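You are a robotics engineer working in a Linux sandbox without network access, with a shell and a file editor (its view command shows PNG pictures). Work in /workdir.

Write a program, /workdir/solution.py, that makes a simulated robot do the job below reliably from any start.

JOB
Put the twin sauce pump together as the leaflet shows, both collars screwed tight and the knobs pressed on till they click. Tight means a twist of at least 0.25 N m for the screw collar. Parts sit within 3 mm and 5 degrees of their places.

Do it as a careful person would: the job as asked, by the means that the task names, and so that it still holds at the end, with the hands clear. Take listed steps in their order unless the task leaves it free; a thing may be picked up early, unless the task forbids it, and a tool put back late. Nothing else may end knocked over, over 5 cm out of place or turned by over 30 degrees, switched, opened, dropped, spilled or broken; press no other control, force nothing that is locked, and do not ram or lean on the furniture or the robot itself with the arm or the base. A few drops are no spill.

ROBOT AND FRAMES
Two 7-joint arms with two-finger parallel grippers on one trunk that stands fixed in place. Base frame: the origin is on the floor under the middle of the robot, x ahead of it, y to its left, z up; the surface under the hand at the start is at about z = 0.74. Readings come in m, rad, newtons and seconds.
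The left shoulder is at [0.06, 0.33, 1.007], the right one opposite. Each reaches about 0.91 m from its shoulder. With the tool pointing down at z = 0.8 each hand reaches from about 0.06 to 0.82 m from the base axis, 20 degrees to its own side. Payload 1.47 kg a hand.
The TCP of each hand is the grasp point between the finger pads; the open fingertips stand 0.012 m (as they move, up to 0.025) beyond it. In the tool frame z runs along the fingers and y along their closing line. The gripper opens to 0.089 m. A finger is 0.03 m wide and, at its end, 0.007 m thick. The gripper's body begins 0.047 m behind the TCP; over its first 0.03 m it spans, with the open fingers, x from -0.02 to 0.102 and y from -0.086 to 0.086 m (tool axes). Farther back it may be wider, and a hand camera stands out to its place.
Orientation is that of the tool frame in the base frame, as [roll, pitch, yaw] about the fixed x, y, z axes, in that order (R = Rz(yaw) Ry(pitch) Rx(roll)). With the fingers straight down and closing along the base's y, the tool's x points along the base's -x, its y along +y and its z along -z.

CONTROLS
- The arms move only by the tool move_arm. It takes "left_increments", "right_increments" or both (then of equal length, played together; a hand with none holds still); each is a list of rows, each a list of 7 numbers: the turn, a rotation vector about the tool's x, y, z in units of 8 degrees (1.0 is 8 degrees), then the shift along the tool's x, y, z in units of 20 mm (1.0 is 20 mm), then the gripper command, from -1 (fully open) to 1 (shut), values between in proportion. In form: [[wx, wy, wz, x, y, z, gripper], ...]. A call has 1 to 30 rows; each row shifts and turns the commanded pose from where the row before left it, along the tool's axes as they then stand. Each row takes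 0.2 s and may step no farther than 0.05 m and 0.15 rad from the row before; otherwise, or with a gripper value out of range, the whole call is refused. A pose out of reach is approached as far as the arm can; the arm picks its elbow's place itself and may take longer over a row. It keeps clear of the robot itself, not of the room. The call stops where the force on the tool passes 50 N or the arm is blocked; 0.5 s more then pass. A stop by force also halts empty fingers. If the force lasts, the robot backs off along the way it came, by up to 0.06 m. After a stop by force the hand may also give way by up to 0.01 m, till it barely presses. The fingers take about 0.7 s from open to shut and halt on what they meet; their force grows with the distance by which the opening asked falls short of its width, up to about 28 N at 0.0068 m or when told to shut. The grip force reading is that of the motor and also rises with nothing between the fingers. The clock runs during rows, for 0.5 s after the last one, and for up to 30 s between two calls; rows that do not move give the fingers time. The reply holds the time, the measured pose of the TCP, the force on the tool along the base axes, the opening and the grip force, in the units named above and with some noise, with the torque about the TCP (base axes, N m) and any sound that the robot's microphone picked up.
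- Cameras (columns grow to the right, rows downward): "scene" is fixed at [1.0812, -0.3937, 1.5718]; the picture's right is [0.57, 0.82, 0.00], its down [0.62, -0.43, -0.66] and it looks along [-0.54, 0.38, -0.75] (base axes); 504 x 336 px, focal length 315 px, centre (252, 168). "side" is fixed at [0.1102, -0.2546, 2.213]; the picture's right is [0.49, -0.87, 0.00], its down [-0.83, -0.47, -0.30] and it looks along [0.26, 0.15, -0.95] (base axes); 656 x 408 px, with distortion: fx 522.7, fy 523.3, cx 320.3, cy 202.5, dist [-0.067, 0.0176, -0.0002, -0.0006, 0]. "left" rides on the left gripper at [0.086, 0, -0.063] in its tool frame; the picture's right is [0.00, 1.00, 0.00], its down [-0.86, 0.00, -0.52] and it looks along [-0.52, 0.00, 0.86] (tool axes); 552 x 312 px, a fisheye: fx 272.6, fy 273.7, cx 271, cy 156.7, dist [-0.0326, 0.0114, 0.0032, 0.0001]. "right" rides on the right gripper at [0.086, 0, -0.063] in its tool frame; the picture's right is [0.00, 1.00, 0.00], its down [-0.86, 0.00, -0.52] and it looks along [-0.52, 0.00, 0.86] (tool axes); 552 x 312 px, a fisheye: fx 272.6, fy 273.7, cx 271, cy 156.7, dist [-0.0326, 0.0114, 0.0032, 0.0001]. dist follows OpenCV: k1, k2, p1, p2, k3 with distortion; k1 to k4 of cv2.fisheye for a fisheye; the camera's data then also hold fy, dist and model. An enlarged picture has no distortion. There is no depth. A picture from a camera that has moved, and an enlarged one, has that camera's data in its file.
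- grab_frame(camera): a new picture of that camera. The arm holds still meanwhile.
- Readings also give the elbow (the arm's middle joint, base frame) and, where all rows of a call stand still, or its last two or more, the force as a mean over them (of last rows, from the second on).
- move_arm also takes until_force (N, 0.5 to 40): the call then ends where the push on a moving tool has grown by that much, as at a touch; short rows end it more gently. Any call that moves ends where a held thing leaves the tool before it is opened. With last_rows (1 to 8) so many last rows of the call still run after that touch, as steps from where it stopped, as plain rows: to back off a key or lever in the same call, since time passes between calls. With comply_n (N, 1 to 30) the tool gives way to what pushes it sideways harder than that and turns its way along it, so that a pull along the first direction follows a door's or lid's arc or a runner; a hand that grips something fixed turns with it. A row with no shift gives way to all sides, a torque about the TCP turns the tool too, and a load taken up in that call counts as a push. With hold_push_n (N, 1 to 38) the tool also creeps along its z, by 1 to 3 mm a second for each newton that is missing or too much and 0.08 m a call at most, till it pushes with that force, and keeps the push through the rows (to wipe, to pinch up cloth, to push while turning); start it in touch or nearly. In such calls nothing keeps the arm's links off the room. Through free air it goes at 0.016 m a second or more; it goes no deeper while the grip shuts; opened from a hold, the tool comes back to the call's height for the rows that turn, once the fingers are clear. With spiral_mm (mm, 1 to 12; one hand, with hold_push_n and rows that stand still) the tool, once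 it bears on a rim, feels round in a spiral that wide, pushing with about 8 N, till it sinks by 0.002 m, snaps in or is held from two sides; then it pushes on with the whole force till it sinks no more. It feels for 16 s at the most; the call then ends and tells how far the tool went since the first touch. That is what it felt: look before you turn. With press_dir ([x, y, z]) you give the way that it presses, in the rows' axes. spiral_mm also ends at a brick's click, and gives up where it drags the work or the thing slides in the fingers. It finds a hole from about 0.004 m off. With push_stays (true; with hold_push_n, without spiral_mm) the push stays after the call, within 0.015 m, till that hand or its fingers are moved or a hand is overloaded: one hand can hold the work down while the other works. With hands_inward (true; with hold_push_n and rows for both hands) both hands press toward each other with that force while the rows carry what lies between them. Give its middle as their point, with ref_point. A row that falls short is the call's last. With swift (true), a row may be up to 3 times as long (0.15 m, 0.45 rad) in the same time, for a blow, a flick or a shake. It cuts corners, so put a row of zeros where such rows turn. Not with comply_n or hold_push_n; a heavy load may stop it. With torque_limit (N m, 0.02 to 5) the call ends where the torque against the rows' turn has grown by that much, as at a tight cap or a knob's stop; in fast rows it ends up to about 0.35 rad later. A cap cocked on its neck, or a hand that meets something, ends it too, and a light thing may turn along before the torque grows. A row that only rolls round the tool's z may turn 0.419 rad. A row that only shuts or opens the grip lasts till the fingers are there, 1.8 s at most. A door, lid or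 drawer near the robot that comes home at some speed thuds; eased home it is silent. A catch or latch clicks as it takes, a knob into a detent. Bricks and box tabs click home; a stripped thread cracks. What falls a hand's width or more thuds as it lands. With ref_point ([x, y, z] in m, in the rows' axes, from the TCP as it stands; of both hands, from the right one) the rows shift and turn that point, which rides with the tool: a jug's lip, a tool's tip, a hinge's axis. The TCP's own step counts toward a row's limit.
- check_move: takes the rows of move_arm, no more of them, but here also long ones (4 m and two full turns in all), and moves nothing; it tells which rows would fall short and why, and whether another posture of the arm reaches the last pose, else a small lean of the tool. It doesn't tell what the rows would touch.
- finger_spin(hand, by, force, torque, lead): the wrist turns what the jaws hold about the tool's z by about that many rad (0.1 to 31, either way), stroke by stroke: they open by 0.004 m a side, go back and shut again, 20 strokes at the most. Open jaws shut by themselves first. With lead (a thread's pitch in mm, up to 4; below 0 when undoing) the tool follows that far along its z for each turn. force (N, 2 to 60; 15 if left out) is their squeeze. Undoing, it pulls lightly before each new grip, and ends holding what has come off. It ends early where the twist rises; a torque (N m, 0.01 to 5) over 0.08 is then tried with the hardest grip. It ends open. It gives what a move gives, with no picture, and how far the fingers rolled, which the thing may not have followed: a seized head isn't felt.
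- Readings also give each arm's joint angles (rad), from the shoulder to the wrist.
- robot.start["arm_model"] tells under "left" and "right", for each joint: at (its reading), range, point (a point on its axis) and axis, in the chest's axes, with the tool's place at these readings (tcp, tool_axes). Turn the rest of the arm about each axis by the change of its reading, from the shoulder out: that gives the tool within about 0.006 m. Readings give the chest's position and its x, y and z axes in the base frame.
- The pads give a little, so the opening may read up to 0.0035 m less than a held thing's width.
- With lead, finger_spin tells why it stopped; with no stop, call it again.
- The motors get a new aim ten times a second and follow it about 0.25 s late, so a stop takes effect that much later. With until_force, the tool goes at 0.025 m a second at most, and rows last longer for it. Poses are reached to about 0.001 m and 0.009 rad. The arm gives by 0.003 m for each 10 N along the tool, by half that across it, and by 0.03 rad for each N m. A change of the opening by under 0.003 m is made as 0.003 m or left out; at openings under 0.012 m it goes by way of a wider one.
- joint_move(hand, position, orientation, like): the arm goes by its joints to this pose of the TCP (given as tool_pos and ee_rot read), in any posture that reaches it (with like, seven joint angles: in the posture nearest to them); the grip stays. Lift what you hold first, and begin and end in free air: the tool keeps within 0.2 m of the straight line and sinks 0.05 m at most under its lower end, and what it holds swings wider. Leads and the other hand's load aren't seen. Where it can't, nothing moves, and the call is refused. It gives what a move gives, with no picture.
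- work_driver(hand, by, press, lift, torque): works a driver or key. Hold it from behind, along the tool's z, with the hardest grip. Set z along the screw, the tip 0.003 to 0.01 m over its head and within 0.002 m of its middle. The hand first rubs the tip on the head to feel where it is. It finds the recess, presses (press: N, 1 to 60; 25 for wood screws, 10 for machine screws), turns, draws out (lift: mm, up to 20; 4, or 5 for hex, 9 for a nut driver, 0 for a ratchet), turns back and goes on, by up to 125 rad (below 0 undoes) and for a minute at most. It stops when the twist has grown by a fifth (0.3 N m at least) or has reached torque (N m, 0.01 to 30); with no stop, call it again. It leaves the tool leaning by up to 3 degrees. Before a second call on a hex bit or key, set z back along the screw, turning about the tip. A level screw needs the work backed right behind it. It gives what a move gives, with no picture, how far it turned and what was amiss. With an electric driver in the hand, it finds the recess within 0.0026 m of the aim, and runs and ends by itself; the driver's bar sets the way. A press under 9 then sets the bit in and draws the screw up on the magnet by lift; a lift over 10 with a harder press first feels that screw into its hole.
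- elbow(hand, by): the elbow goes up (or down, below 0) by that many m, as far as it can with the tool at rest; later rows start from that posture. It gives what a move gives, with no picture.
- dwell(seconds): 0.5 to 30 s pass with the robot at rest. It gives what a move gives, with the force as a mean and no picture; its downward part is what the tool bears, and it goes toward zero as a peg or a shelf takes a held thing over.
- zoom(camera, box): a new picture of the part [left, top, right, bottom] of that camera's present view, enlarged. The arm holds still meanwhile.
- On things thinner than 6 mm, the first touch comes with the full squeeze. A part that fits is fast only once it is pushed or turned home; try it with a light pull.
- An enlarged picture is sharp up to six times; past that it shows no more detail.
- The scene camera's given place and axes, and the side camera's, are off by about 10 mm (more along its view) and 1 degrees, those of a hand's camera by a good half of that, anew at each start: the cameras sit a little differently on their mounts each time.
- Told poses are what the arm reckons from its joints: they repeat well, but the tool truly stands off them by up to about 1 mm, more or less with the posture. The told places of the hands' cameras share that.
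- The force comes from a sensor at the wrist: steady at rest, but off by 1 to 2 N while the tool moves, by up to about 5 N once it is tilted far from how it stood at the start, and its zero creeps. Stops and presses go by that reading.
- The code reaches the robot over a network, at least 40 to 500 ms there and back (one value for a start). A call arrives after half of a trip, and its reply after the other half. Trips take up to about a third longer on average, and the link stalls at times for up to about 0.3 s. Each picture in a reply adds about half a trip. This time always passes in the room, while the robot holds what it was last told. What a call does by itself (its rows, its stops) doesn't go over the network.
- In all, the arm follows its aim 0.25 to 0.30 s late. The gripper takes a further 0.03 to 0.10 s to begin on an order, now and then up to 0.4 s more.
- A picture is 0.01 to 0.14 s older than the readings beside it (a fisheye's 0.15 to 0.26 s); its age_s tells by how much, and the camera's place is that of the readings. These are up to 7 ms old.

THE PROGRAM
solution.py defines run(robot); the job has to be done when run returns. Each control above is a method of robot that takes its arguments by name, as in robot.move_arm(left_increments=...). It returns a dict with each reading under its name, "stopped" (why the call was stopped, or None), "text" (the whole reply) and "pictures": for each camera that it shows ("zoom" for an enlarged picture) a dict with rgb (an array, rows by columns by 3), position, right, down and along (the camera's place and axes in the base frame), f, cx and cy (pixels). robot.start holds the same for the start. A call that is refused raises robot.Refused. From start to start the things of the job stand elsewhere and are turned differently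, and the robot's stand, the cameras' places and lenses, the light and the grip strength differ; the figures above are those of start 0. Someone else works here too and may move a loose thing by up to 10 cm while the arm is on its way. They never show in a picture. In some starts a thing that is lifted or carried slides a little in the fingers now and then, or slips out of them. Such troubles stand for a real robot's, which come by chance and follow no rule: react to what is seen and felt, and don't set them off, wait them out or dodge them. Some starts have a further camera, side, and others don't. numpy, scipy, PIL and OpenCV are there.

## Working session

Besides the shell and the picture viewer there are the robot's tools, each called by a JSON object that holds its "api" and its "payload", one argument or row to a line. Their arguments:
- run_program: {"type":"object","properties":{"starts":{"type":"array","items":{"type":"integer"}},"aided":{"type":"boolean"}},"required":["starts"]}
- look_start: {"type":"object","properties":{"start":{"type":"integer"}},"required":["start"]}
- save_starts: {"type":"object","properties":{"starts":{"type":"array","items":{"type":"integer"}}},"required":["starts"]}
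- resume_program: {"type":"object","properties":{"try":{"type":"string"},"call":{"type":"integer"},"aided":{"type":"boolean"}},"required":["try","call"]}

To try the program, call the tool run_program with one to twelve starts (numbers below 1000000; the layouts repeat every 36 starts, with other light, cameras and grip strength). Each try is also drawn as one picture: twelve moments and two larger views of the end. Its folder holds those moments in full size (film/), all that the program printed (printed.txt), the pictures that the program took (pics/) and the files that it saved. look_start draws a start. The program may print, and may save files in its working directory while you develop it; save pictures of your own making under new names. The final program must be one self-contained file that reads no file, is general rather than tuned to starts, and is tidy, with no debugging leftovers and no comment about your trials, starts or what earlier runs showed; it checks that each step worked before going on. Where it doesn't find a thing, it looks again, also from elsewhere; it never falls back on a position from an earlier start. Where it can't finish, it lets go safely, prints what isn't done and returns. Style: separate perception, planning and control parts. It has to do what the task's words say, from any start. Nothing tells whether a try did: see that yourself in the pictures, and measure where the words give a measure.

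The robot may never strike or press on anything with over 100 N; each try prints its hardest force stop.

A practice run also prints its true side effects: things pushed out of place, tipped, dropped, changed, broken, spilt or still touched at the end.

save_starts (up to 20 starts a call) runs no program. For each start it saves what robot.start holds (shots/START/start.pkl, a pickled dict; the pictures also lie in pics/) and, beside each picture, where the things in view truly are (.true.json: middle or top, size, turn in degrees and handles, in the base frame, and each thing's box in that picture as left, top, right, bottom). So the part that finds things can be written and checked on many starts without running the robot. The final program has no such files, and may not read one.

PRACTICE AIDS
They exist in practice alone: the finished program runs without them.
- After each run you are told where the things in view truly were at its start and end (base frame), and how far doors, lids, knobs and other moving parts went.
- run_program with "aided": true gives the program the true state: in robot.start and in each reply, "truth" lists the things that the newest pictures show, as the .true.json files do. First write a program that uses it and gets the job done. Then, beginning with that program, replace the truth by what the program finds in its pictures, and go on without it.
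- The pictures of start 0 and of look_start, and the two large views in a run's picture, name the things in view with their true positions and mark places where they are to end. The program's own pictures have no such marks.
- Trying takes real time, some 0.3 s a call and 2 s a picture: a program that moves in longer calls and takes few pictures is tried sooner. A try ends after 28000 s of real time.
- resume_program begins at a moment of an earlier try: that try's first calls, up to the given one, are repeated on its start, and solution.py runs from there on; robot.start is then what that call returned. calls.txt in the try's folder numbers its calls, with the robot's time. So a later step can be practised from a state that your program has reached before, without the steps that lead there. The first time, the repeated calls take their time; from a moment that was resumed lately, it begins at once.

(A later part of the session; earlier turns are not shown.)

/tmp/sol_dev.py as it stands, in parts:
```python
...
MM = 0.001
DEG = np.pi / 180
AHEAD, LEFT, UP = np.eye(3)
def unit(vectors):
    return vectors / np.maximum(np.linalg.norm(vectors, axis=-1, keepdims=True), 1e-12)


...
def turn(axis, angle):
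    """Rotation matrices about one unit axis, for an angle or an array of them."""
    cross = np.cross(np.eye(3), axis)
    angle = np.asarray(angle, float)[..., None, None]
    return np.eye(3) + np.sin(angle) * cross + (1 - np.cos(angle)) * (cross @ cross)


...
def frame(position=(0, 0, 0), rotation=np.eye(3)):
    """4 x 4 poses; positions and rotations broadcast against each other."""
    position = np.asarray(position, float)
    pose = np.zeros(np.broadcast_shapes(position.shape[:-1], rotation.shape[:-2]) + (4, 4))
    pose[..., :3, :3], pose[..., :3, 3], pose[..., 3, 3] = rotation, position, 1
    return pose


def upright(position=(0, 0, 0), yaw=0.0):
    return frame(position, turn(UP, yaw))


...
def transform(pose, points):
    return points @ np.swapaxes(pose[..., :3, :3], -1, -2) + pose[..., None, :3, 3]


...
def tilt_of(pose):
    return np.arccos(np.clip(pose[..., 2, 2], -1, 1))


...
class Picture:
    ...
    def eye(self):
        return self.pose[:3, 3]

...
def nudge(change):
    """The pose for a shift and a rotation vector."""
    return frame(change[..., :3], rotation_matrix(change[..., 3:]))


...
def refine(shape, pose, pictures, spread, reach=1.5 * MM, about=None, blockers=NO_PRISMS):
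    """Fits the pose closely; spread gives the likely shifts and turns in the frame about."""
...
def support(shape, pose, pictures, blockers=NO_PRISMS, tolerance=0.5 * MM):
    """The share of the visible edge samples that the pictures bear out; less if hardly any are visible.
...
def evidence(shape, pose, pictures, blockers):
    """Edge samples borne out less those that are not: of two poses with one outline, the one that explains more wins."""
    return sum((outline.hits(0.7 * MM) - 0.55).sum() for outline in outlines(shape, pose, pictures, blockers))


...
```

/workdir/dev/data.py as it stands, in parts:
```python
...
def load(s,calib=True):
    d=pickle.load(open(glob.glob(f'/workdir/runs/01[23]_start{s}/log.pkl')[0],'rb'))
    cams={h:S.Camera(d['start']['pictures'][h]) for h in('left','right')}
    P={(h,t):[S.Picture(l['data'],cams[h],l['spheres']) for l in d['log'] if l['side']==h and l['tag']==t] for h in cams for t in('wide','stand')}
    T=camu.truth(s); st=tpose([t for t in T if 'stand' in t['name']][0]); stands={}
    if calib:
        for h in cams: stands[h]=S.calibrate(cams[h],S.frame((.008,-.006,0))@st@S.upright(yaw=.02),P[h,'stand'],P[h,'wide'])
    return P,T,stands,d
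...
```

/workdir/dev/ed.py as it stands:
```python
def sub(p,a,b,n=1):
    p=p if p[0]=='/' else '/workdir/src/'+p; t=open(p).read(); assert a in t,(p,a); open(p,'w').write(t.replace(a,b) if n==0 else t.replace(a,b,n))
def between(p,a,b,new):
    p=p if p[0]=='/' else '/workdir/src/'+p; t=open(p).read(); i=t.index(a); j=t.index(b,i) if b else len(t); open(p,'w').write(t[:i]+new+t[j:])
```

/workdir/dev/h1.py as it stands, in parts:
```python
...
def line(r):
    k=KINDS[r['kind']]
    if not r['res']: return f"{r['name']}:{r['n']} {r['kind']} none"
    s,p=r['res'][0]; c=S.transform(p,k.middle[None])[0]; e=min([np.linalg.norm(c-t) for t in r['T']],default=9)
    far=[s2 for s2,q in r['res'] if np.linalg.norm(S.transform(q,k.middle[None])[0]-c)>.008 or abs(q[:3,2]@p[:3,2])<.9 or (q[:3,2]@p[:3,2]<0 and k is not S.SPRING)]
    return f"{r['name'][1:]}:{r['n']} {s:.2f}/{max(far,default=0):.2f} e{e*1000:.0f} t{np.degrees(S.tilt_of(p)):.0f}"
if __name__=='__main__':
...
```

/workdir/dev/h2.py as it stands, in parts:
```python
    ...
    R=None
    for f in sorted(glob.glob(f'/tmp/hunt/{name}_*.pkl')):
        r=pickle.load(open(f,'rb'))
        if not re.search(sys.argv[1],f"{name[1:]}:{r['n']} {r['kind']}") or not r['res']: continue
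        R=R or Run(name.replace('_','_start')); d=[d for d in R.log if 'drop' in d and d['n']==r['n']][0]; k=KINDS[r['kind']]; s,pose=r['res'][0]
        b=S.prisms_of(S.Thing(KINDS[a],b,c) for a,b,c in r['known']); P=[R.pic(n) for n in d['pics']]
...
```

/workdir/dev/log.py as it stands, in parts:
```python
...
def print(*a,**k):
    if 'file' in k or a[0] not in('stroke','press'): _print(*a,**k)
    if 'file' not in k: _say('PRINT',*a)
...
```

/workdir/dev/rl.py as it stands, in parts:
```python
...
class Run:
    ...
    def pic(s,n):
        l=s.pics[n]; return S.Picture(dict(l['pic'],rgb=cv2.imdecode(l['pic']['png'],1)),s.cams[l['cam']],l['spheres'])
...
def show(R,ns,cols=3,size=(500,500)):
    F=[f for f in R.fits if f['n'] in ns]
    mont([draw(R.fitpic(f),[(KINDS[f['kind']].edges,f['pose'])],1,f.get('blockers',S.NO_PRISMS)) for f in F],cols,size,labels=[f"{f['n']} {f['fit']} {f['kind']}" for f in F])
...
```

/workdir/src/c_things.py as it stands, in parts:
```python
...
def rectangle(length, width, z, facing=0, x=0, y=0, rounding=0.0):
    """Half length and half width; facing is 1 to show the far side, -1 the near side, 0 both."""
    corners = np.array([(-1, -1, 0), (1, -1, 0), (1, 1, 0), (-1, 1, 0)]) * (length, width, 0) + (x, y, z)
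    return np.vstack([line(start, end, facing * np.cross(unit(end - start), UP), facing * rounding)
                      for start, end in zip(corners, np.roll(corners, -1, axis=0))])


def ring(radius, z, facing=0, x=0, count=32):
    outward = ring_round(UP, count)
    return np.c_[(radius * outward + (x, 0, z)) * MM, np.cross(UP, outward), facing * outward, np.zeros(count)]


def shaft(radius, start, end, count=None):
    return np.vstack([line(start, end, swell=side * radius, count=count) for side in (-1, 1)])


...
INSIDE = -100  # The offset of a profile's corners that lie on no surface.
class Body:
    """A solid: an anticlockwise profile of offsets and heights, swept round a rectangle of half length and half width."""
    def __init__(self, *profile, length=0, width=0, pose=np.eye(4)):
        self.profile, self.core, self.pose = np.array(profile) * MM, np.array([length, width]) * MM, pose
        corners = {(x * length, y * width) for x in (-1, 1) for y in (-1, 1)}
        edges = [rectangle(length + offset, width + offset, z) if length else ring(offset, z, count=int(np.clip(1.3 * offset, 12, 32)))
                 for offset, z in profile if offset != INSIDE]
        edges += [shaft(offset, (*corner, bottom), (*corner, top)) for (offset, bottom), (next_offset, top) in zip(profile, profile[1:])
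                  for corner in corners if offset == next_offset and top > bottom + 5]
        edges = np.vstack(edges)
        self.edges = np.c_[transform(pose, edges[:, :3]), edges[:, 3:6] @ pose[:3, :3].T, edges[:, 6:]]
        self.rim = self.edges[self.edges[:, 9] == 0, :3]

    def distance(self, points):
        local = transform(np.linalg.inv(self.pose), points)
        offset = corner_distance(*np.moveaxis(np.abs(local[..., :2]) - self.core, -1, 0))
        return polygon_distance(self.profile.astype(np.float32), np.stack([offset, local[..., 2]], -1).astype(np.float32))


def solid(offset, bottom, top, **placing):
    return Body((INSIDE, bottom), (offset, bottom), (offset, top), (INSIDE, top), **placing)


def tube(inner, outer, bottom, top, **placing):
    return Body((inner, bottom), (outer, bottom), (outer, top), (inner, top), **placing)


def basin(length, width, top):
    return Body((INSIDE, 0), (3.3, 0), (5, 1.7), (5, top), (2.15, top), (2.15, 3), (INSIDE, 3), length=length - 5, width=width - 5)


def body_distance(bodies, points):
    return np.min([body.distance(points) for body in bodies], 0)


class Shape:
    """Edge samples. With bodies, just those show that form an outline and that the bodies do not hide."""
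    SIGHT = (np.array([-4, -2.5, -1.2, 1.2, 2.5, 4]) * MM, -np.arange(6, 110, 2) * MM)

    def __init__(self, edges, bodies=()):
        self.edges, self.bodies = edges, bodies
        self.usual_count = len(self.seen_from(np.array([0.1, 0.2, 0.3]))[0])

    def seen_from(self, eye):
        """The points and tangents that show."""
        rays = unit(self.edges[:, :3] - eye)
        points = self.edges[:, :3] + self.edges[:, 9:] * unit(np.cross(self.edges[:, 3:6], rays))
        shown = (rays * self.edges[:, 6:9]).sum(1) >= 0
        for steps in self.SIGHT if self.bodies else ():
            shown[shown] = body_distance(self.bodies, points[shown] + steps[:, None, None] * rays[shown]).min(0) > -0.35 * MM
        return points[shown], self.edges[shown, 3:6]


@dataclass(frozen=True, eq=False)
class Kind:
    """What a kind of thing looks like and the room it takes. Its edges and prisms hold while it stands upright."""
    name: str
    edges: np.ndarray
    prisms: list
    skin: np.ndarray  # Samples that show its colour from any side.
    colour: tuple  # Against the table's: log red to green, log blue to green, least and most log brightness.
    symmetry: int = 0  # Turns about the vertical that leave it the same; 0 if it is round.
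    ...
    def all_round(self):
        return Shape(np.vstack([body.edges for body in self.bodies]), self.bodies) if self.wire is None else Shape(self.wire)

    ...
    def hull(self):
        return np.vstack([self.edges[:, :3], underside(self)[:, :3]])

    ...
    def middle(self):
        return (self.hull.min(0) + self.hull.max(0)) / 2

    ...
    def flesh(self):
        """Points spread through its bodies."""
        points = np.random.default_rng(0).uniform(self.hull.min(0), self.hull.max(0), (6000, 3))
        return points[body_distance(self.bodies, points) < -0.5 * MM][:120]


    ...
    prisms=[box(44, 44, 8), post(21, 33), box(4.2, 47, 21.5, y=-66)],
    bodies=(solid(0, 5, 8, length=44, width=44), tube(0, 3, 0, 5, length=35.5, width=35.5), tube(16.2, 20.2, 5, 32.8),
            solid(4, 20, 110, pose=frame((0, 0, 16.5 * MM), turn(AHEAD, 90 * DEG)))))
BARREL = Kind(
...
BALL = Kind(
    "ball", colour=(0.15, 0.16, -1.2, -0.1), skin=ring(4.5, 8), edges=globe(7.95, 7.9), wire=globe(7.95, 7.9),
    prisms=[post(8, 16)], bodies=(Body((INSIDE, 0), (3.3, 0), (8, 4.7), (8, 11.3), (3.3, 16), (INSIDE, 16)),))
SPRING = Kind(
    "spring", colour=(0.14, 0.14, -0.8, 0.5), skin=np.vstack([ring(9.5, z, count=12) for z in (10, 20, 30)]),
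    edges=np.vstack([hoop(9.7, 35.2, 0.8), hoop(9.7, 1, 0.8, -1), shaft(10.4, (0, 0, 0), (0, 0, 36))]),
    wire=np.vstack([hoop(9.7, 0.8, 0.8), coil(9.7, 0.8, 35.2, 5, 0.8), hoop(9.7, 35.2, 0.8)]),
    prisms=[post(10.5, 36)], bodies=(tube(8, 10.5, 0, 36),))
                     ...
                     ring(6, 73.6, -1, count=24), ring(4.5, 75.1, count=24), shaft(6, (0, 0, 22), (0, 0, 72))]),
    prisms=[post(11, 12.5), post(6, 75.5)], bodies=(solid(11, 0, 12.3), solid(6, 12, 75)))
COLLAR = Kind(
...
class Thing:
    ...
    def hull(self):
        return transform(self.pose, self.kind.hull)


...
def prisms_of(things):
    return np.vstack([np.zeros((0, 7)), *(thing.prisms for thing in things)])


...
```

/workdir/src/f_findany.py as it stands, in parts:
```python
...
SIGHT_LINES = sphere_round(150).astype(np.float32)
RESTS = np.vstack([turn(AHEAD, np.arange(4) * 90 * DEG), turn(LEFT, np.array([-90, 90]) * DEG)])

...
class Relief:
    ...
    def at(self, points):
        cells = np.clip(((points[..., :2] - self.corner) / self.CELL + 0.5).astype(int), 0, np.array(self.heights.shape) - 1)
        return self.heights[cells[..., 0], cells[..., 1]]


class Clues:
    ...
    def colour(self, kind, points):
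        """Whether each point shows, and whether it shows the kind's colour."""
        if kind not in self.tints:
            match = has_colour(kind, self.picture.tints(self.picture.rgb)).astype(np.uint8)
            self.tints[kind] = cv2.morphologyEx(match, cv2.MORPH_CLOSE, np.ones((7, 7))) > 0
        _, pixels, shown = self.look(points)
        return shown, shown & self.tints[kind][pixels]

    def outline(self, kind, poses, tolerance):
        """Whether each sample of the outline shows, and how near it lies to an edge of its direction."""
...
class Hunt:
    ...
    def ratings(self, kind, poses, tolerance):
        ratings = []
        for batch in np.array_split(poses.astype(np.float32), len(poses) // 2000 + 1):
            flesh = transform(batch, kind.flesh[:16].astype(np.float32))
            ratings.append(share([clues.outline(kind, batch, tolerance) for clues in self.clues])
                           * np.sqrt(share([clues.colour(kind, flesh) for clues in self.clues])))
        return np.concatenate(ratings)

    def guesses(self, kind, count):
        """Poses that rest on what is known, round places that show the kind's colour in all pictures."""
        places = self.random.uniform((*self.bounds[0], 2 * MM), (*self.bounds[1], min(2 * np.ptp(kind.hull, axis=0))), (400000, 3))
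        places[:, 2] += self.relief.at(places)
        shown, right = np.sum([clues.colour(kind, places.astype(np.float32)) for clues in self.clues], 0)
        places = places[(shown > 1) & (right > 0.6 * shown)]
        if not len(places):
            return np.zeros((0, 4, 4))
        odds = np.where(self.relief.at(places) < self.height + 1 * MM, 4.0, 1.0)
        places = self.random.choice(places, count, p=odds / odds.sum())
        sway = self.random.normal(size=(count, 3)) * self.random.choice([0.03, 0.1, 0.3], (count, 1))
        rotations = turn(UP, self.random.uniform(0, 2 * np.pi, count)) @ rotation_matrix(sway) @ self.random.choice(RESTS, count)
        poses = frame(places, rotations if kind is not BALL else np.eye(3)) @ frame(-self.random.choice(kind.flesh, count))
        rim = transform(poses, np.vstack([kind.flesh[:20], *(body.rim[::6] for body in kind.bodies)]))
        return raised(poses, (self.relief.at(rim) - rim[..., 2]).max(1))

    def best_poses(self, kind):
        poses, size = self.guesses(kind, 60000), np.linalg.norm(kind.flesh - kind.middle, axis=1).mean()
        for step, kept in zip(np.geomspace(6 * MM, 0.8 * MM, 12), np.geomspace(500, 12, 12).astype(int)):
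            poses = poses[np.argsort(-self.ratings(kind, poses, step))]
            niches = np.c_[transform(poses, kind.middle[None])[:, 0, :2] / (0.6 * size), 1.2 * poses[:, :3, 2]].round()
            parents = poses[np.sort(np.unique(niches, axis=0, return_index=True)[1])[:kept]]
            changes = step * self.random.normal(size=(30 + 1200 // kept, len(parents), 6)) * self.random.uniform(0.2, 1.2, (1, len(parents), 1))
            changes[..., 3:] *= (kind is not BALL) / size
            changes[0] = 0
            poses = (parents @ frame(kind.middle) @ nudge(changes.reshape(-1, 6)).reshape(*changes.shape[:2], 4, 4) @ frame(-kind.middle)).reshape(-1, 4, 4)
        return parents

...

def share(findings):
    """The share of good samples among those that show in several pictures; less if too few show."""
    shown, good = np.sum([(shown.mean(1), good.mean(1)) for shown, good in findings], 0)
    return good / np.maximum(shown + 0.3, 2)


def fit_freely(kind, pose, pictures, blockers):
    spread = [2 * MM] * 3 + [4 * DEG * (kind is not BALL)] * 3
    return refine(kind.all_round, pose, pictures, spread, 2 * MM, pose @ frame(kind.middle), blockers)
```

```bash
cd /workdir/dev; cat /tmp/bash_jobs.1000/59237697766b/stderr | tail -5; sed 's/22_//g; s/0\.//g' /tmp/h1.txt | grep -E "^(drip|red|brown|lid|barrel|plunger)"; python3 h2.py "tray|tub|lid|barrel|plunger" 160 11 "(1,)"
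```

```text
real	14m6.633s
user	25m44.218s
sys	0m22.521s
drip tray 31s 2:100 91/72 e3 t7 | 4:99 79/75 e8 t171 | 5:99 92/98 e1 t19
red tub 13s 2:123 88/83 e2 t90 | 4:121 90/80 e1 t90 | 5:124 76/71 e2 t178 | 7:120 78/66 e3 t65 | 8:121 82/79 e1 t0
brown tub 13s 2:147 90/87 e0 t65 | 4:145 81/78 e5 t179 | 5:147 67/69 e10 t90 | 7:144 80/70 e2 t90 | 8:145 62/64 e6 t136
lid 18s 21_1:126 75/70 e2 t152 | 21_1:152 76/73 e65 t179 | 2:171 89/78 e3 t1 | 2:195 87/85 e3 t0 | 4:174 60/60 e72 t69 | 5:170 87/79 e2 t1 | 5:195 75/71 e183 t72 | 7:168 82/75 e2 t155 | 7:192 71/62 e164 t47 | 8:168 87/78 e2 t1 | 8:193 83/78 e3 t1 | 14:163 87/79 e4 t1 | 14:187 79/73 e5 t174
barrel 11s 21_1:176 70/74 e21 t23 | 21_1:200 93/77 e1 t0 | 21_11:249 91/60 e1 t87 | 2:218 92/58 e2 t86 | 2:242 93/67 e0 t86 | 4:197 97/70 e1 t65 | 4:223 88/70 e1 t0 | 5:221 90/58 e1 t87 | 5:246 69/70 e4 t107 | 7:216 90/61 e1 t86 | 7:239 92/56 e1 t86 | 8:216 90/53 e3 t87 | 8:242 90/61 e1 t86 | 14:211 89/70 e2 t91 | 14:235 90/66 e1 t0 | 13:215 89/64 e2 t91 | 13:240 91/69 e2 t0 | 17:225 93/72 e1 t0
plunger 10s 21_1:336 73/64 e5 t68 | 21_11:362 73/62 e0 t96 | 21_11:386 84/77 e1 t94 | 2:364 86/77 e0 t89 | 2:388 74/74 e176 t84 | 4:323 69/68 e1 t0 | 4:347 76/61 e3 t65 | 5:356 80/63 e2 t1 | 5:380 79/72 e123 t13 | 7:357 70/67 e108 t69 | 7:380 68/67 e547 t72 | 8:357 58/63 e134 t139 | 8:381 70/71 e1 t0 | 14:353 84/76 e1 t48 | 14:377 74/62 e2 t96 | 13:360 78/66 e1 t95 | 13:384 83/67 e3 t96 | 16:335 80/57 e1 t0 | 16:358 80/66 e2 t96 | 17:339 72/71 e668 t62 | 17:363 77/81 e1 t96 | 19:338 91/67 e1 t0 | 19:363 75/59 e2 t96
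```

View /workdir/v/m.png

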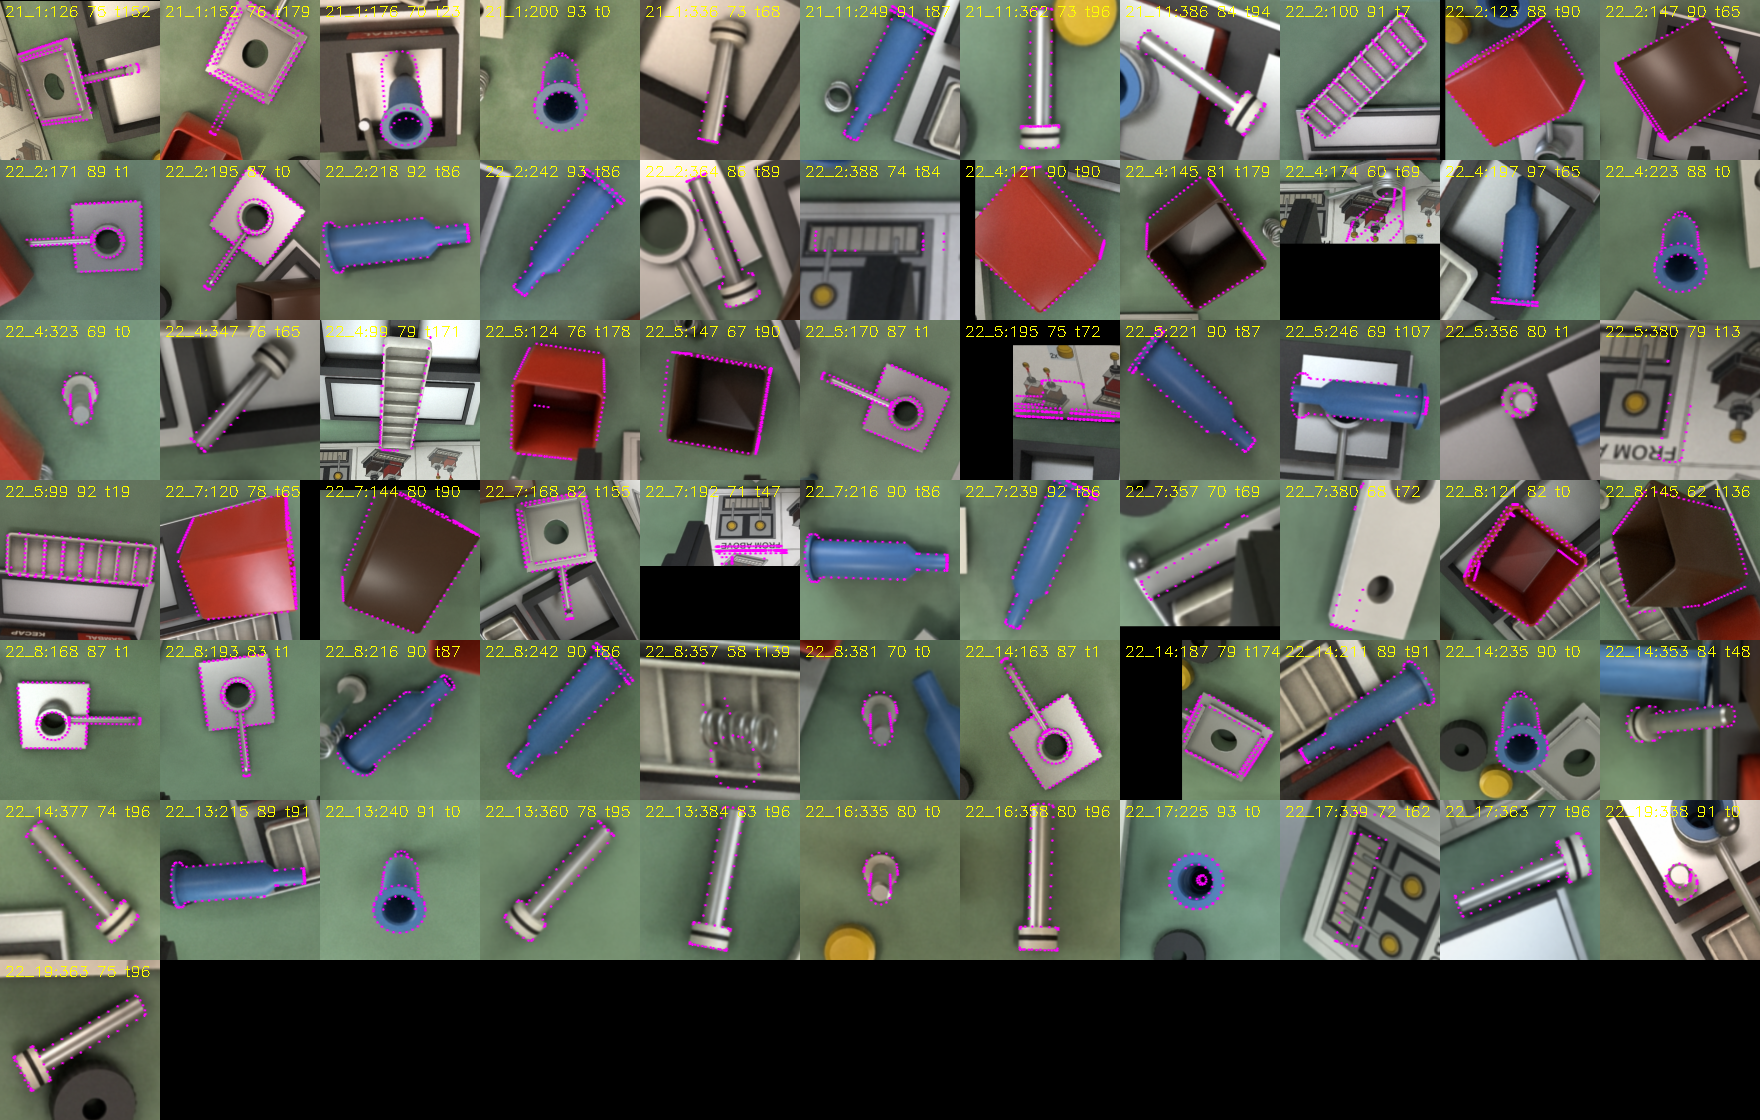

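```bash
cd /workdir/dev; python3 - <<'E'
from ed import *
between('c_things.py','''        corners = {(x * length''','''    def distance''','''        sides = np.diff(self.profile, axis=0, prepend=self.profile[-1:], append=self.profile[:1])
        sharp = (unit(sides[1:]) * unit(sides[:-1])).sum(1) < 0.5
        contours = [(rectangle(length + offset, width + offset, z) if length else ring(offset, z, count=int(np.clip(1.3 * offset, 12, 32))), crease)
                    for (offset, z), crease in zip(profile, sharp) if offset != INSIDE]
        contours += [(shaft(offset, (x, y, bottom), (x, y, top)), False) for (offset, bottom), (next_offset, top) in zip(profile, profile[1:])
                     for x, y in set(itertools.product((-length, length), (-width, width))) if offset == next_offset and top > bottom + 5]
        edges = np.vstack([rows for rows, _ in contours])
        self.edges = np.c_[transform(pose, edges[:, :3]), edges[:, 3:6] @ pose[:3, :3].T, edges[:, 6:]]
        self.creases = np.concatenate([np.full(len(rows), crease) for rows, crease in contours])
        self.rim = self.edges[self.edges[:, 9] == 0, :3]

''')
between('c_things.py','class Shape:','@dataclass(frozen=True, eq=False)\nclass Kind','''class Shape:
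    """Edge samples. Those of bodies show where nothing hides them, and where they are a crease or an outline."""
    BEHIND, BEFORE = np.array([1.2, 2.5, 4]) * MM, -np.r_[1.2, 2.5, 4:110:2] * MM

    def __init__(self, edges=None, bodies=()):
        self.edges, self.bodies = np.vstack([body.edges for body in bodies]) if bodies else edges, bodies
        self.usual_count = len(self.seen_from(np.array([0.1, 0.2, 0.3]))[0])

    def seen_from(self, eye):
        """The points and tangents that show."""
        rays = unit(self.edges[:, :3] - eye)
        points = self.edges[:, :3] + self.edges[:, 9:] * unit(np.cross(self.edges[:, 3:6], rays))
        shown = (rays * self.edges[:, 6:9]).sum(1) >= 0

        def clear(chosen, steps):
            return body_distance(self.bodies, points[chosen] + steps[:, None, None] * rays[chosen]).min(0) > -0.35 * MM

        if self.bodies:
            shown = np.concatenate([body.creases for body in self.bodies]) | clear(shown, self.BEHIND)
            shown &= body_distance(self.bodies, points) < 0.3 * MM
            for steps in np.split(self.BEFORE, [2]):
                shown[shown] = clear(shown, steps)
        return points[shown], self.edges[shown, 3:6]


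''')
sub('c_things.py','Shape(np.vstack([body.edges for body in self.bodies]), self.bodies) if','Shape(bodies=self.bodies) if')
sub('c_things.py','bodies=(solid(11, 0, 12.3), solid(6, 12, 75)))','bodies=(solid(11, 0, 5), solid(11, 7.9, 12.2), solid(6, 2, 75)))')
sub('c_things.py',''' tube(16.2, 20.2, 5, 32.8),
            solid(4, 20, 110''','''
            Body((16.2, 5), (20.2, 8), (20.2, 32.8), (16.2, 32.8)), solid(4, 20, 110''')
sub('c_things.py','(2.15, top), (2.15, 3), (INSIDE, 3)','(2.15, top), (2.15, 4), (1.15, 3), (INSIDE, 3)')
sub('c_things.py','''        return (self.hull.min(0) + self.hull.max(0)) / 2''','''        return (self.bodies[0].rim.min(0) + self.bodies[0].rim.max(0)) / 2''')
sub('c_things.py','bodies=(solid(11, 0, 5), solid(11, 7.9, 12.2), solid(6, 2, 75)))','bodies=(solid(6, 2, 75), solid(11, 0, 5), solid(11, 7.9, 12.2)))')
sub('f_findany.py','''RESTS = np.vstack([turn(AHEAD, np.arange(4) * 90 * DEG), turn(LEFT, np.array([-90, 90]) * DEG)])''','''SQUARE_TURNS = Rotation.create_group("O").as_matrix()''')
sub('f_findany.py','self.random.choice(RESTS, count)','self.random.choice(SQUARE_TURNS, count)')
sub('f_findany.py','''            flesh = transform(batch, kind.flesh[:16].astype(np.float32))
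            ratings.append(share([clues.outline(kind, batch, tolerance) for clues in self.clues])
                           * np.sqrt(share([clues.colour(kind, flesh) for clues in self.clues])))''','''            flesh = transform(batch, kind.flesh[:20].astype(np.float32))
            ratings.append(share([clues.outline(kind, batch, tolerance) for clues in self.clues]) * self.plausibility(kind, flesh))''')
sub('f_findany.py','''    def guesses(self''','''    def plausibility(self, kind, flesh):
        """Near 1 where the points have the kind's colour and do not reach into anything known."""
        in_the_open = (flesh[..., 2] > self.relief.at(flesh) - 1.5 * MM).mean(1)
        return np.sqrt(share([clues.colour(kind, flesh) for clues in self.clues])) * in_the_open ** 2

    def guesses(self''')
between('f_findany.py','            changes = step *','\n\ndef share','''            changes = step * self.random.normal(size=(30 + 1200 // kept, 6)) * self.random.uniform(0.1, 1.2, (30 + 1200 // kept, 1))
            changes[:, 3:] *= (kind is not BALL) / size
            variants = np.vstack([nudge(changes), frame(rotation=SQUARE_TURNS if kind is not BALL else np.eye(3)[None])])
            poses = (parents[:, None] @ frame(kind.middle) @ variants @ frame(-kind.middle)).reshape(-1, 4, 4)
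        return parents

    def find(self, kind):
        """The part of this kind that the pictures bear out best, or None."""
        blockers = prisms_of(self.known)
        fits = np.array([fit_freely(kind, pose, self.pictures, blockers) for pose in self.best_poses(kind)]).reshape(-1, 4, 4)
        plausible = self.plausibility(kind, transform(fits, kind.flesh).astype(np.float32))
        return sorted([(np.sqrt(support(kind.all_round, pose, self.pictures, blockers, 0.8 * MM)), pose, p, evidence(kind.all_round, pose, self.pictures, blockers))
                       for pose, p in zip(fits, plausible)], key=lambda r: -r[3] * (r[2] > 0.6))
''')
sub('/workdir/dev/h1.py',"s,p=r['res'][0];","s,p,pl,ev=r['res'][0];")
sub('/workdir/dev/h1.py',"far=[s2 for s2,q in","far=[e2 for s2,q,_,e2 in")
sub('/workdir/dev/h1.py',"{s:.2f}/{max(far,default=0):.2f} e","{s:.2f}p{pl:.2f} {ev:.0f}/{max(far,default=0):.0f} e")
sub('/workdir/dev/h2.py',"s,pose=r['res'][0]","s,pose=r['res'][0][:2]")
E
export OMP_NUM_THREADS=1 OPENBLAS_NUM_THREADS=1; cat > h3.py <<'E'
from h1 import *
# spring handedness and model checks on cached results
for name,n in (('021_1',300),('022_7',310),('022_17',None),('022_14',None),('022_19',None)):
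    for f in glob.glob(f'/tmp/hunt/{name}_*.pkl'):
        r=pickle.load(open(f,'rb'))
        if r['kind']!='spring' or not r['res']: continue
        R=Run(name.replace('_','_start')); d=[d for d in R.log if 'drop' in d and d['n']==r['n']][0]; P=[R.pic(n) for n in d['pics']]; pose=r['res'][0][1]; out=[]
        for hand in (1,-1):
            e=S.SPRING.wire.copy(); e[:,[1,4]]*=hand; sh=S.Shape(e)
            out.append(max(S.support(sh,S.refine(sh,pose@S.upright(yaw=a),P,[.001]*3+[.05,.05,.3],.0015),P,S.NO_PRISMS,.0005) for a in np.arange(0,6.28,.5)))
        print(name,r['n'],np.round(out,2),np.degrees(S.tilt_of(pose)).round())
E
python3 h3.py
```

```text
021_1 276 [0.63 0.6 ] 179.0
021_1 300 [0.39 0.34] 86.0
022_7 333 [0.43 0.4 ] 125.0
022_7 310 [0.56 0.46] 110.0
022_17 294 [0.41 0.39] 80.0
022_17 316 [0.62 0.62] 1.0
022_14 330 [0.22 0.21] 25.0
022_14 307 [0.42 0.44] 98.0
022_19 315 [0.5  0.46] 98.0
022_19 291 [0.7  0.71] 176.0
```

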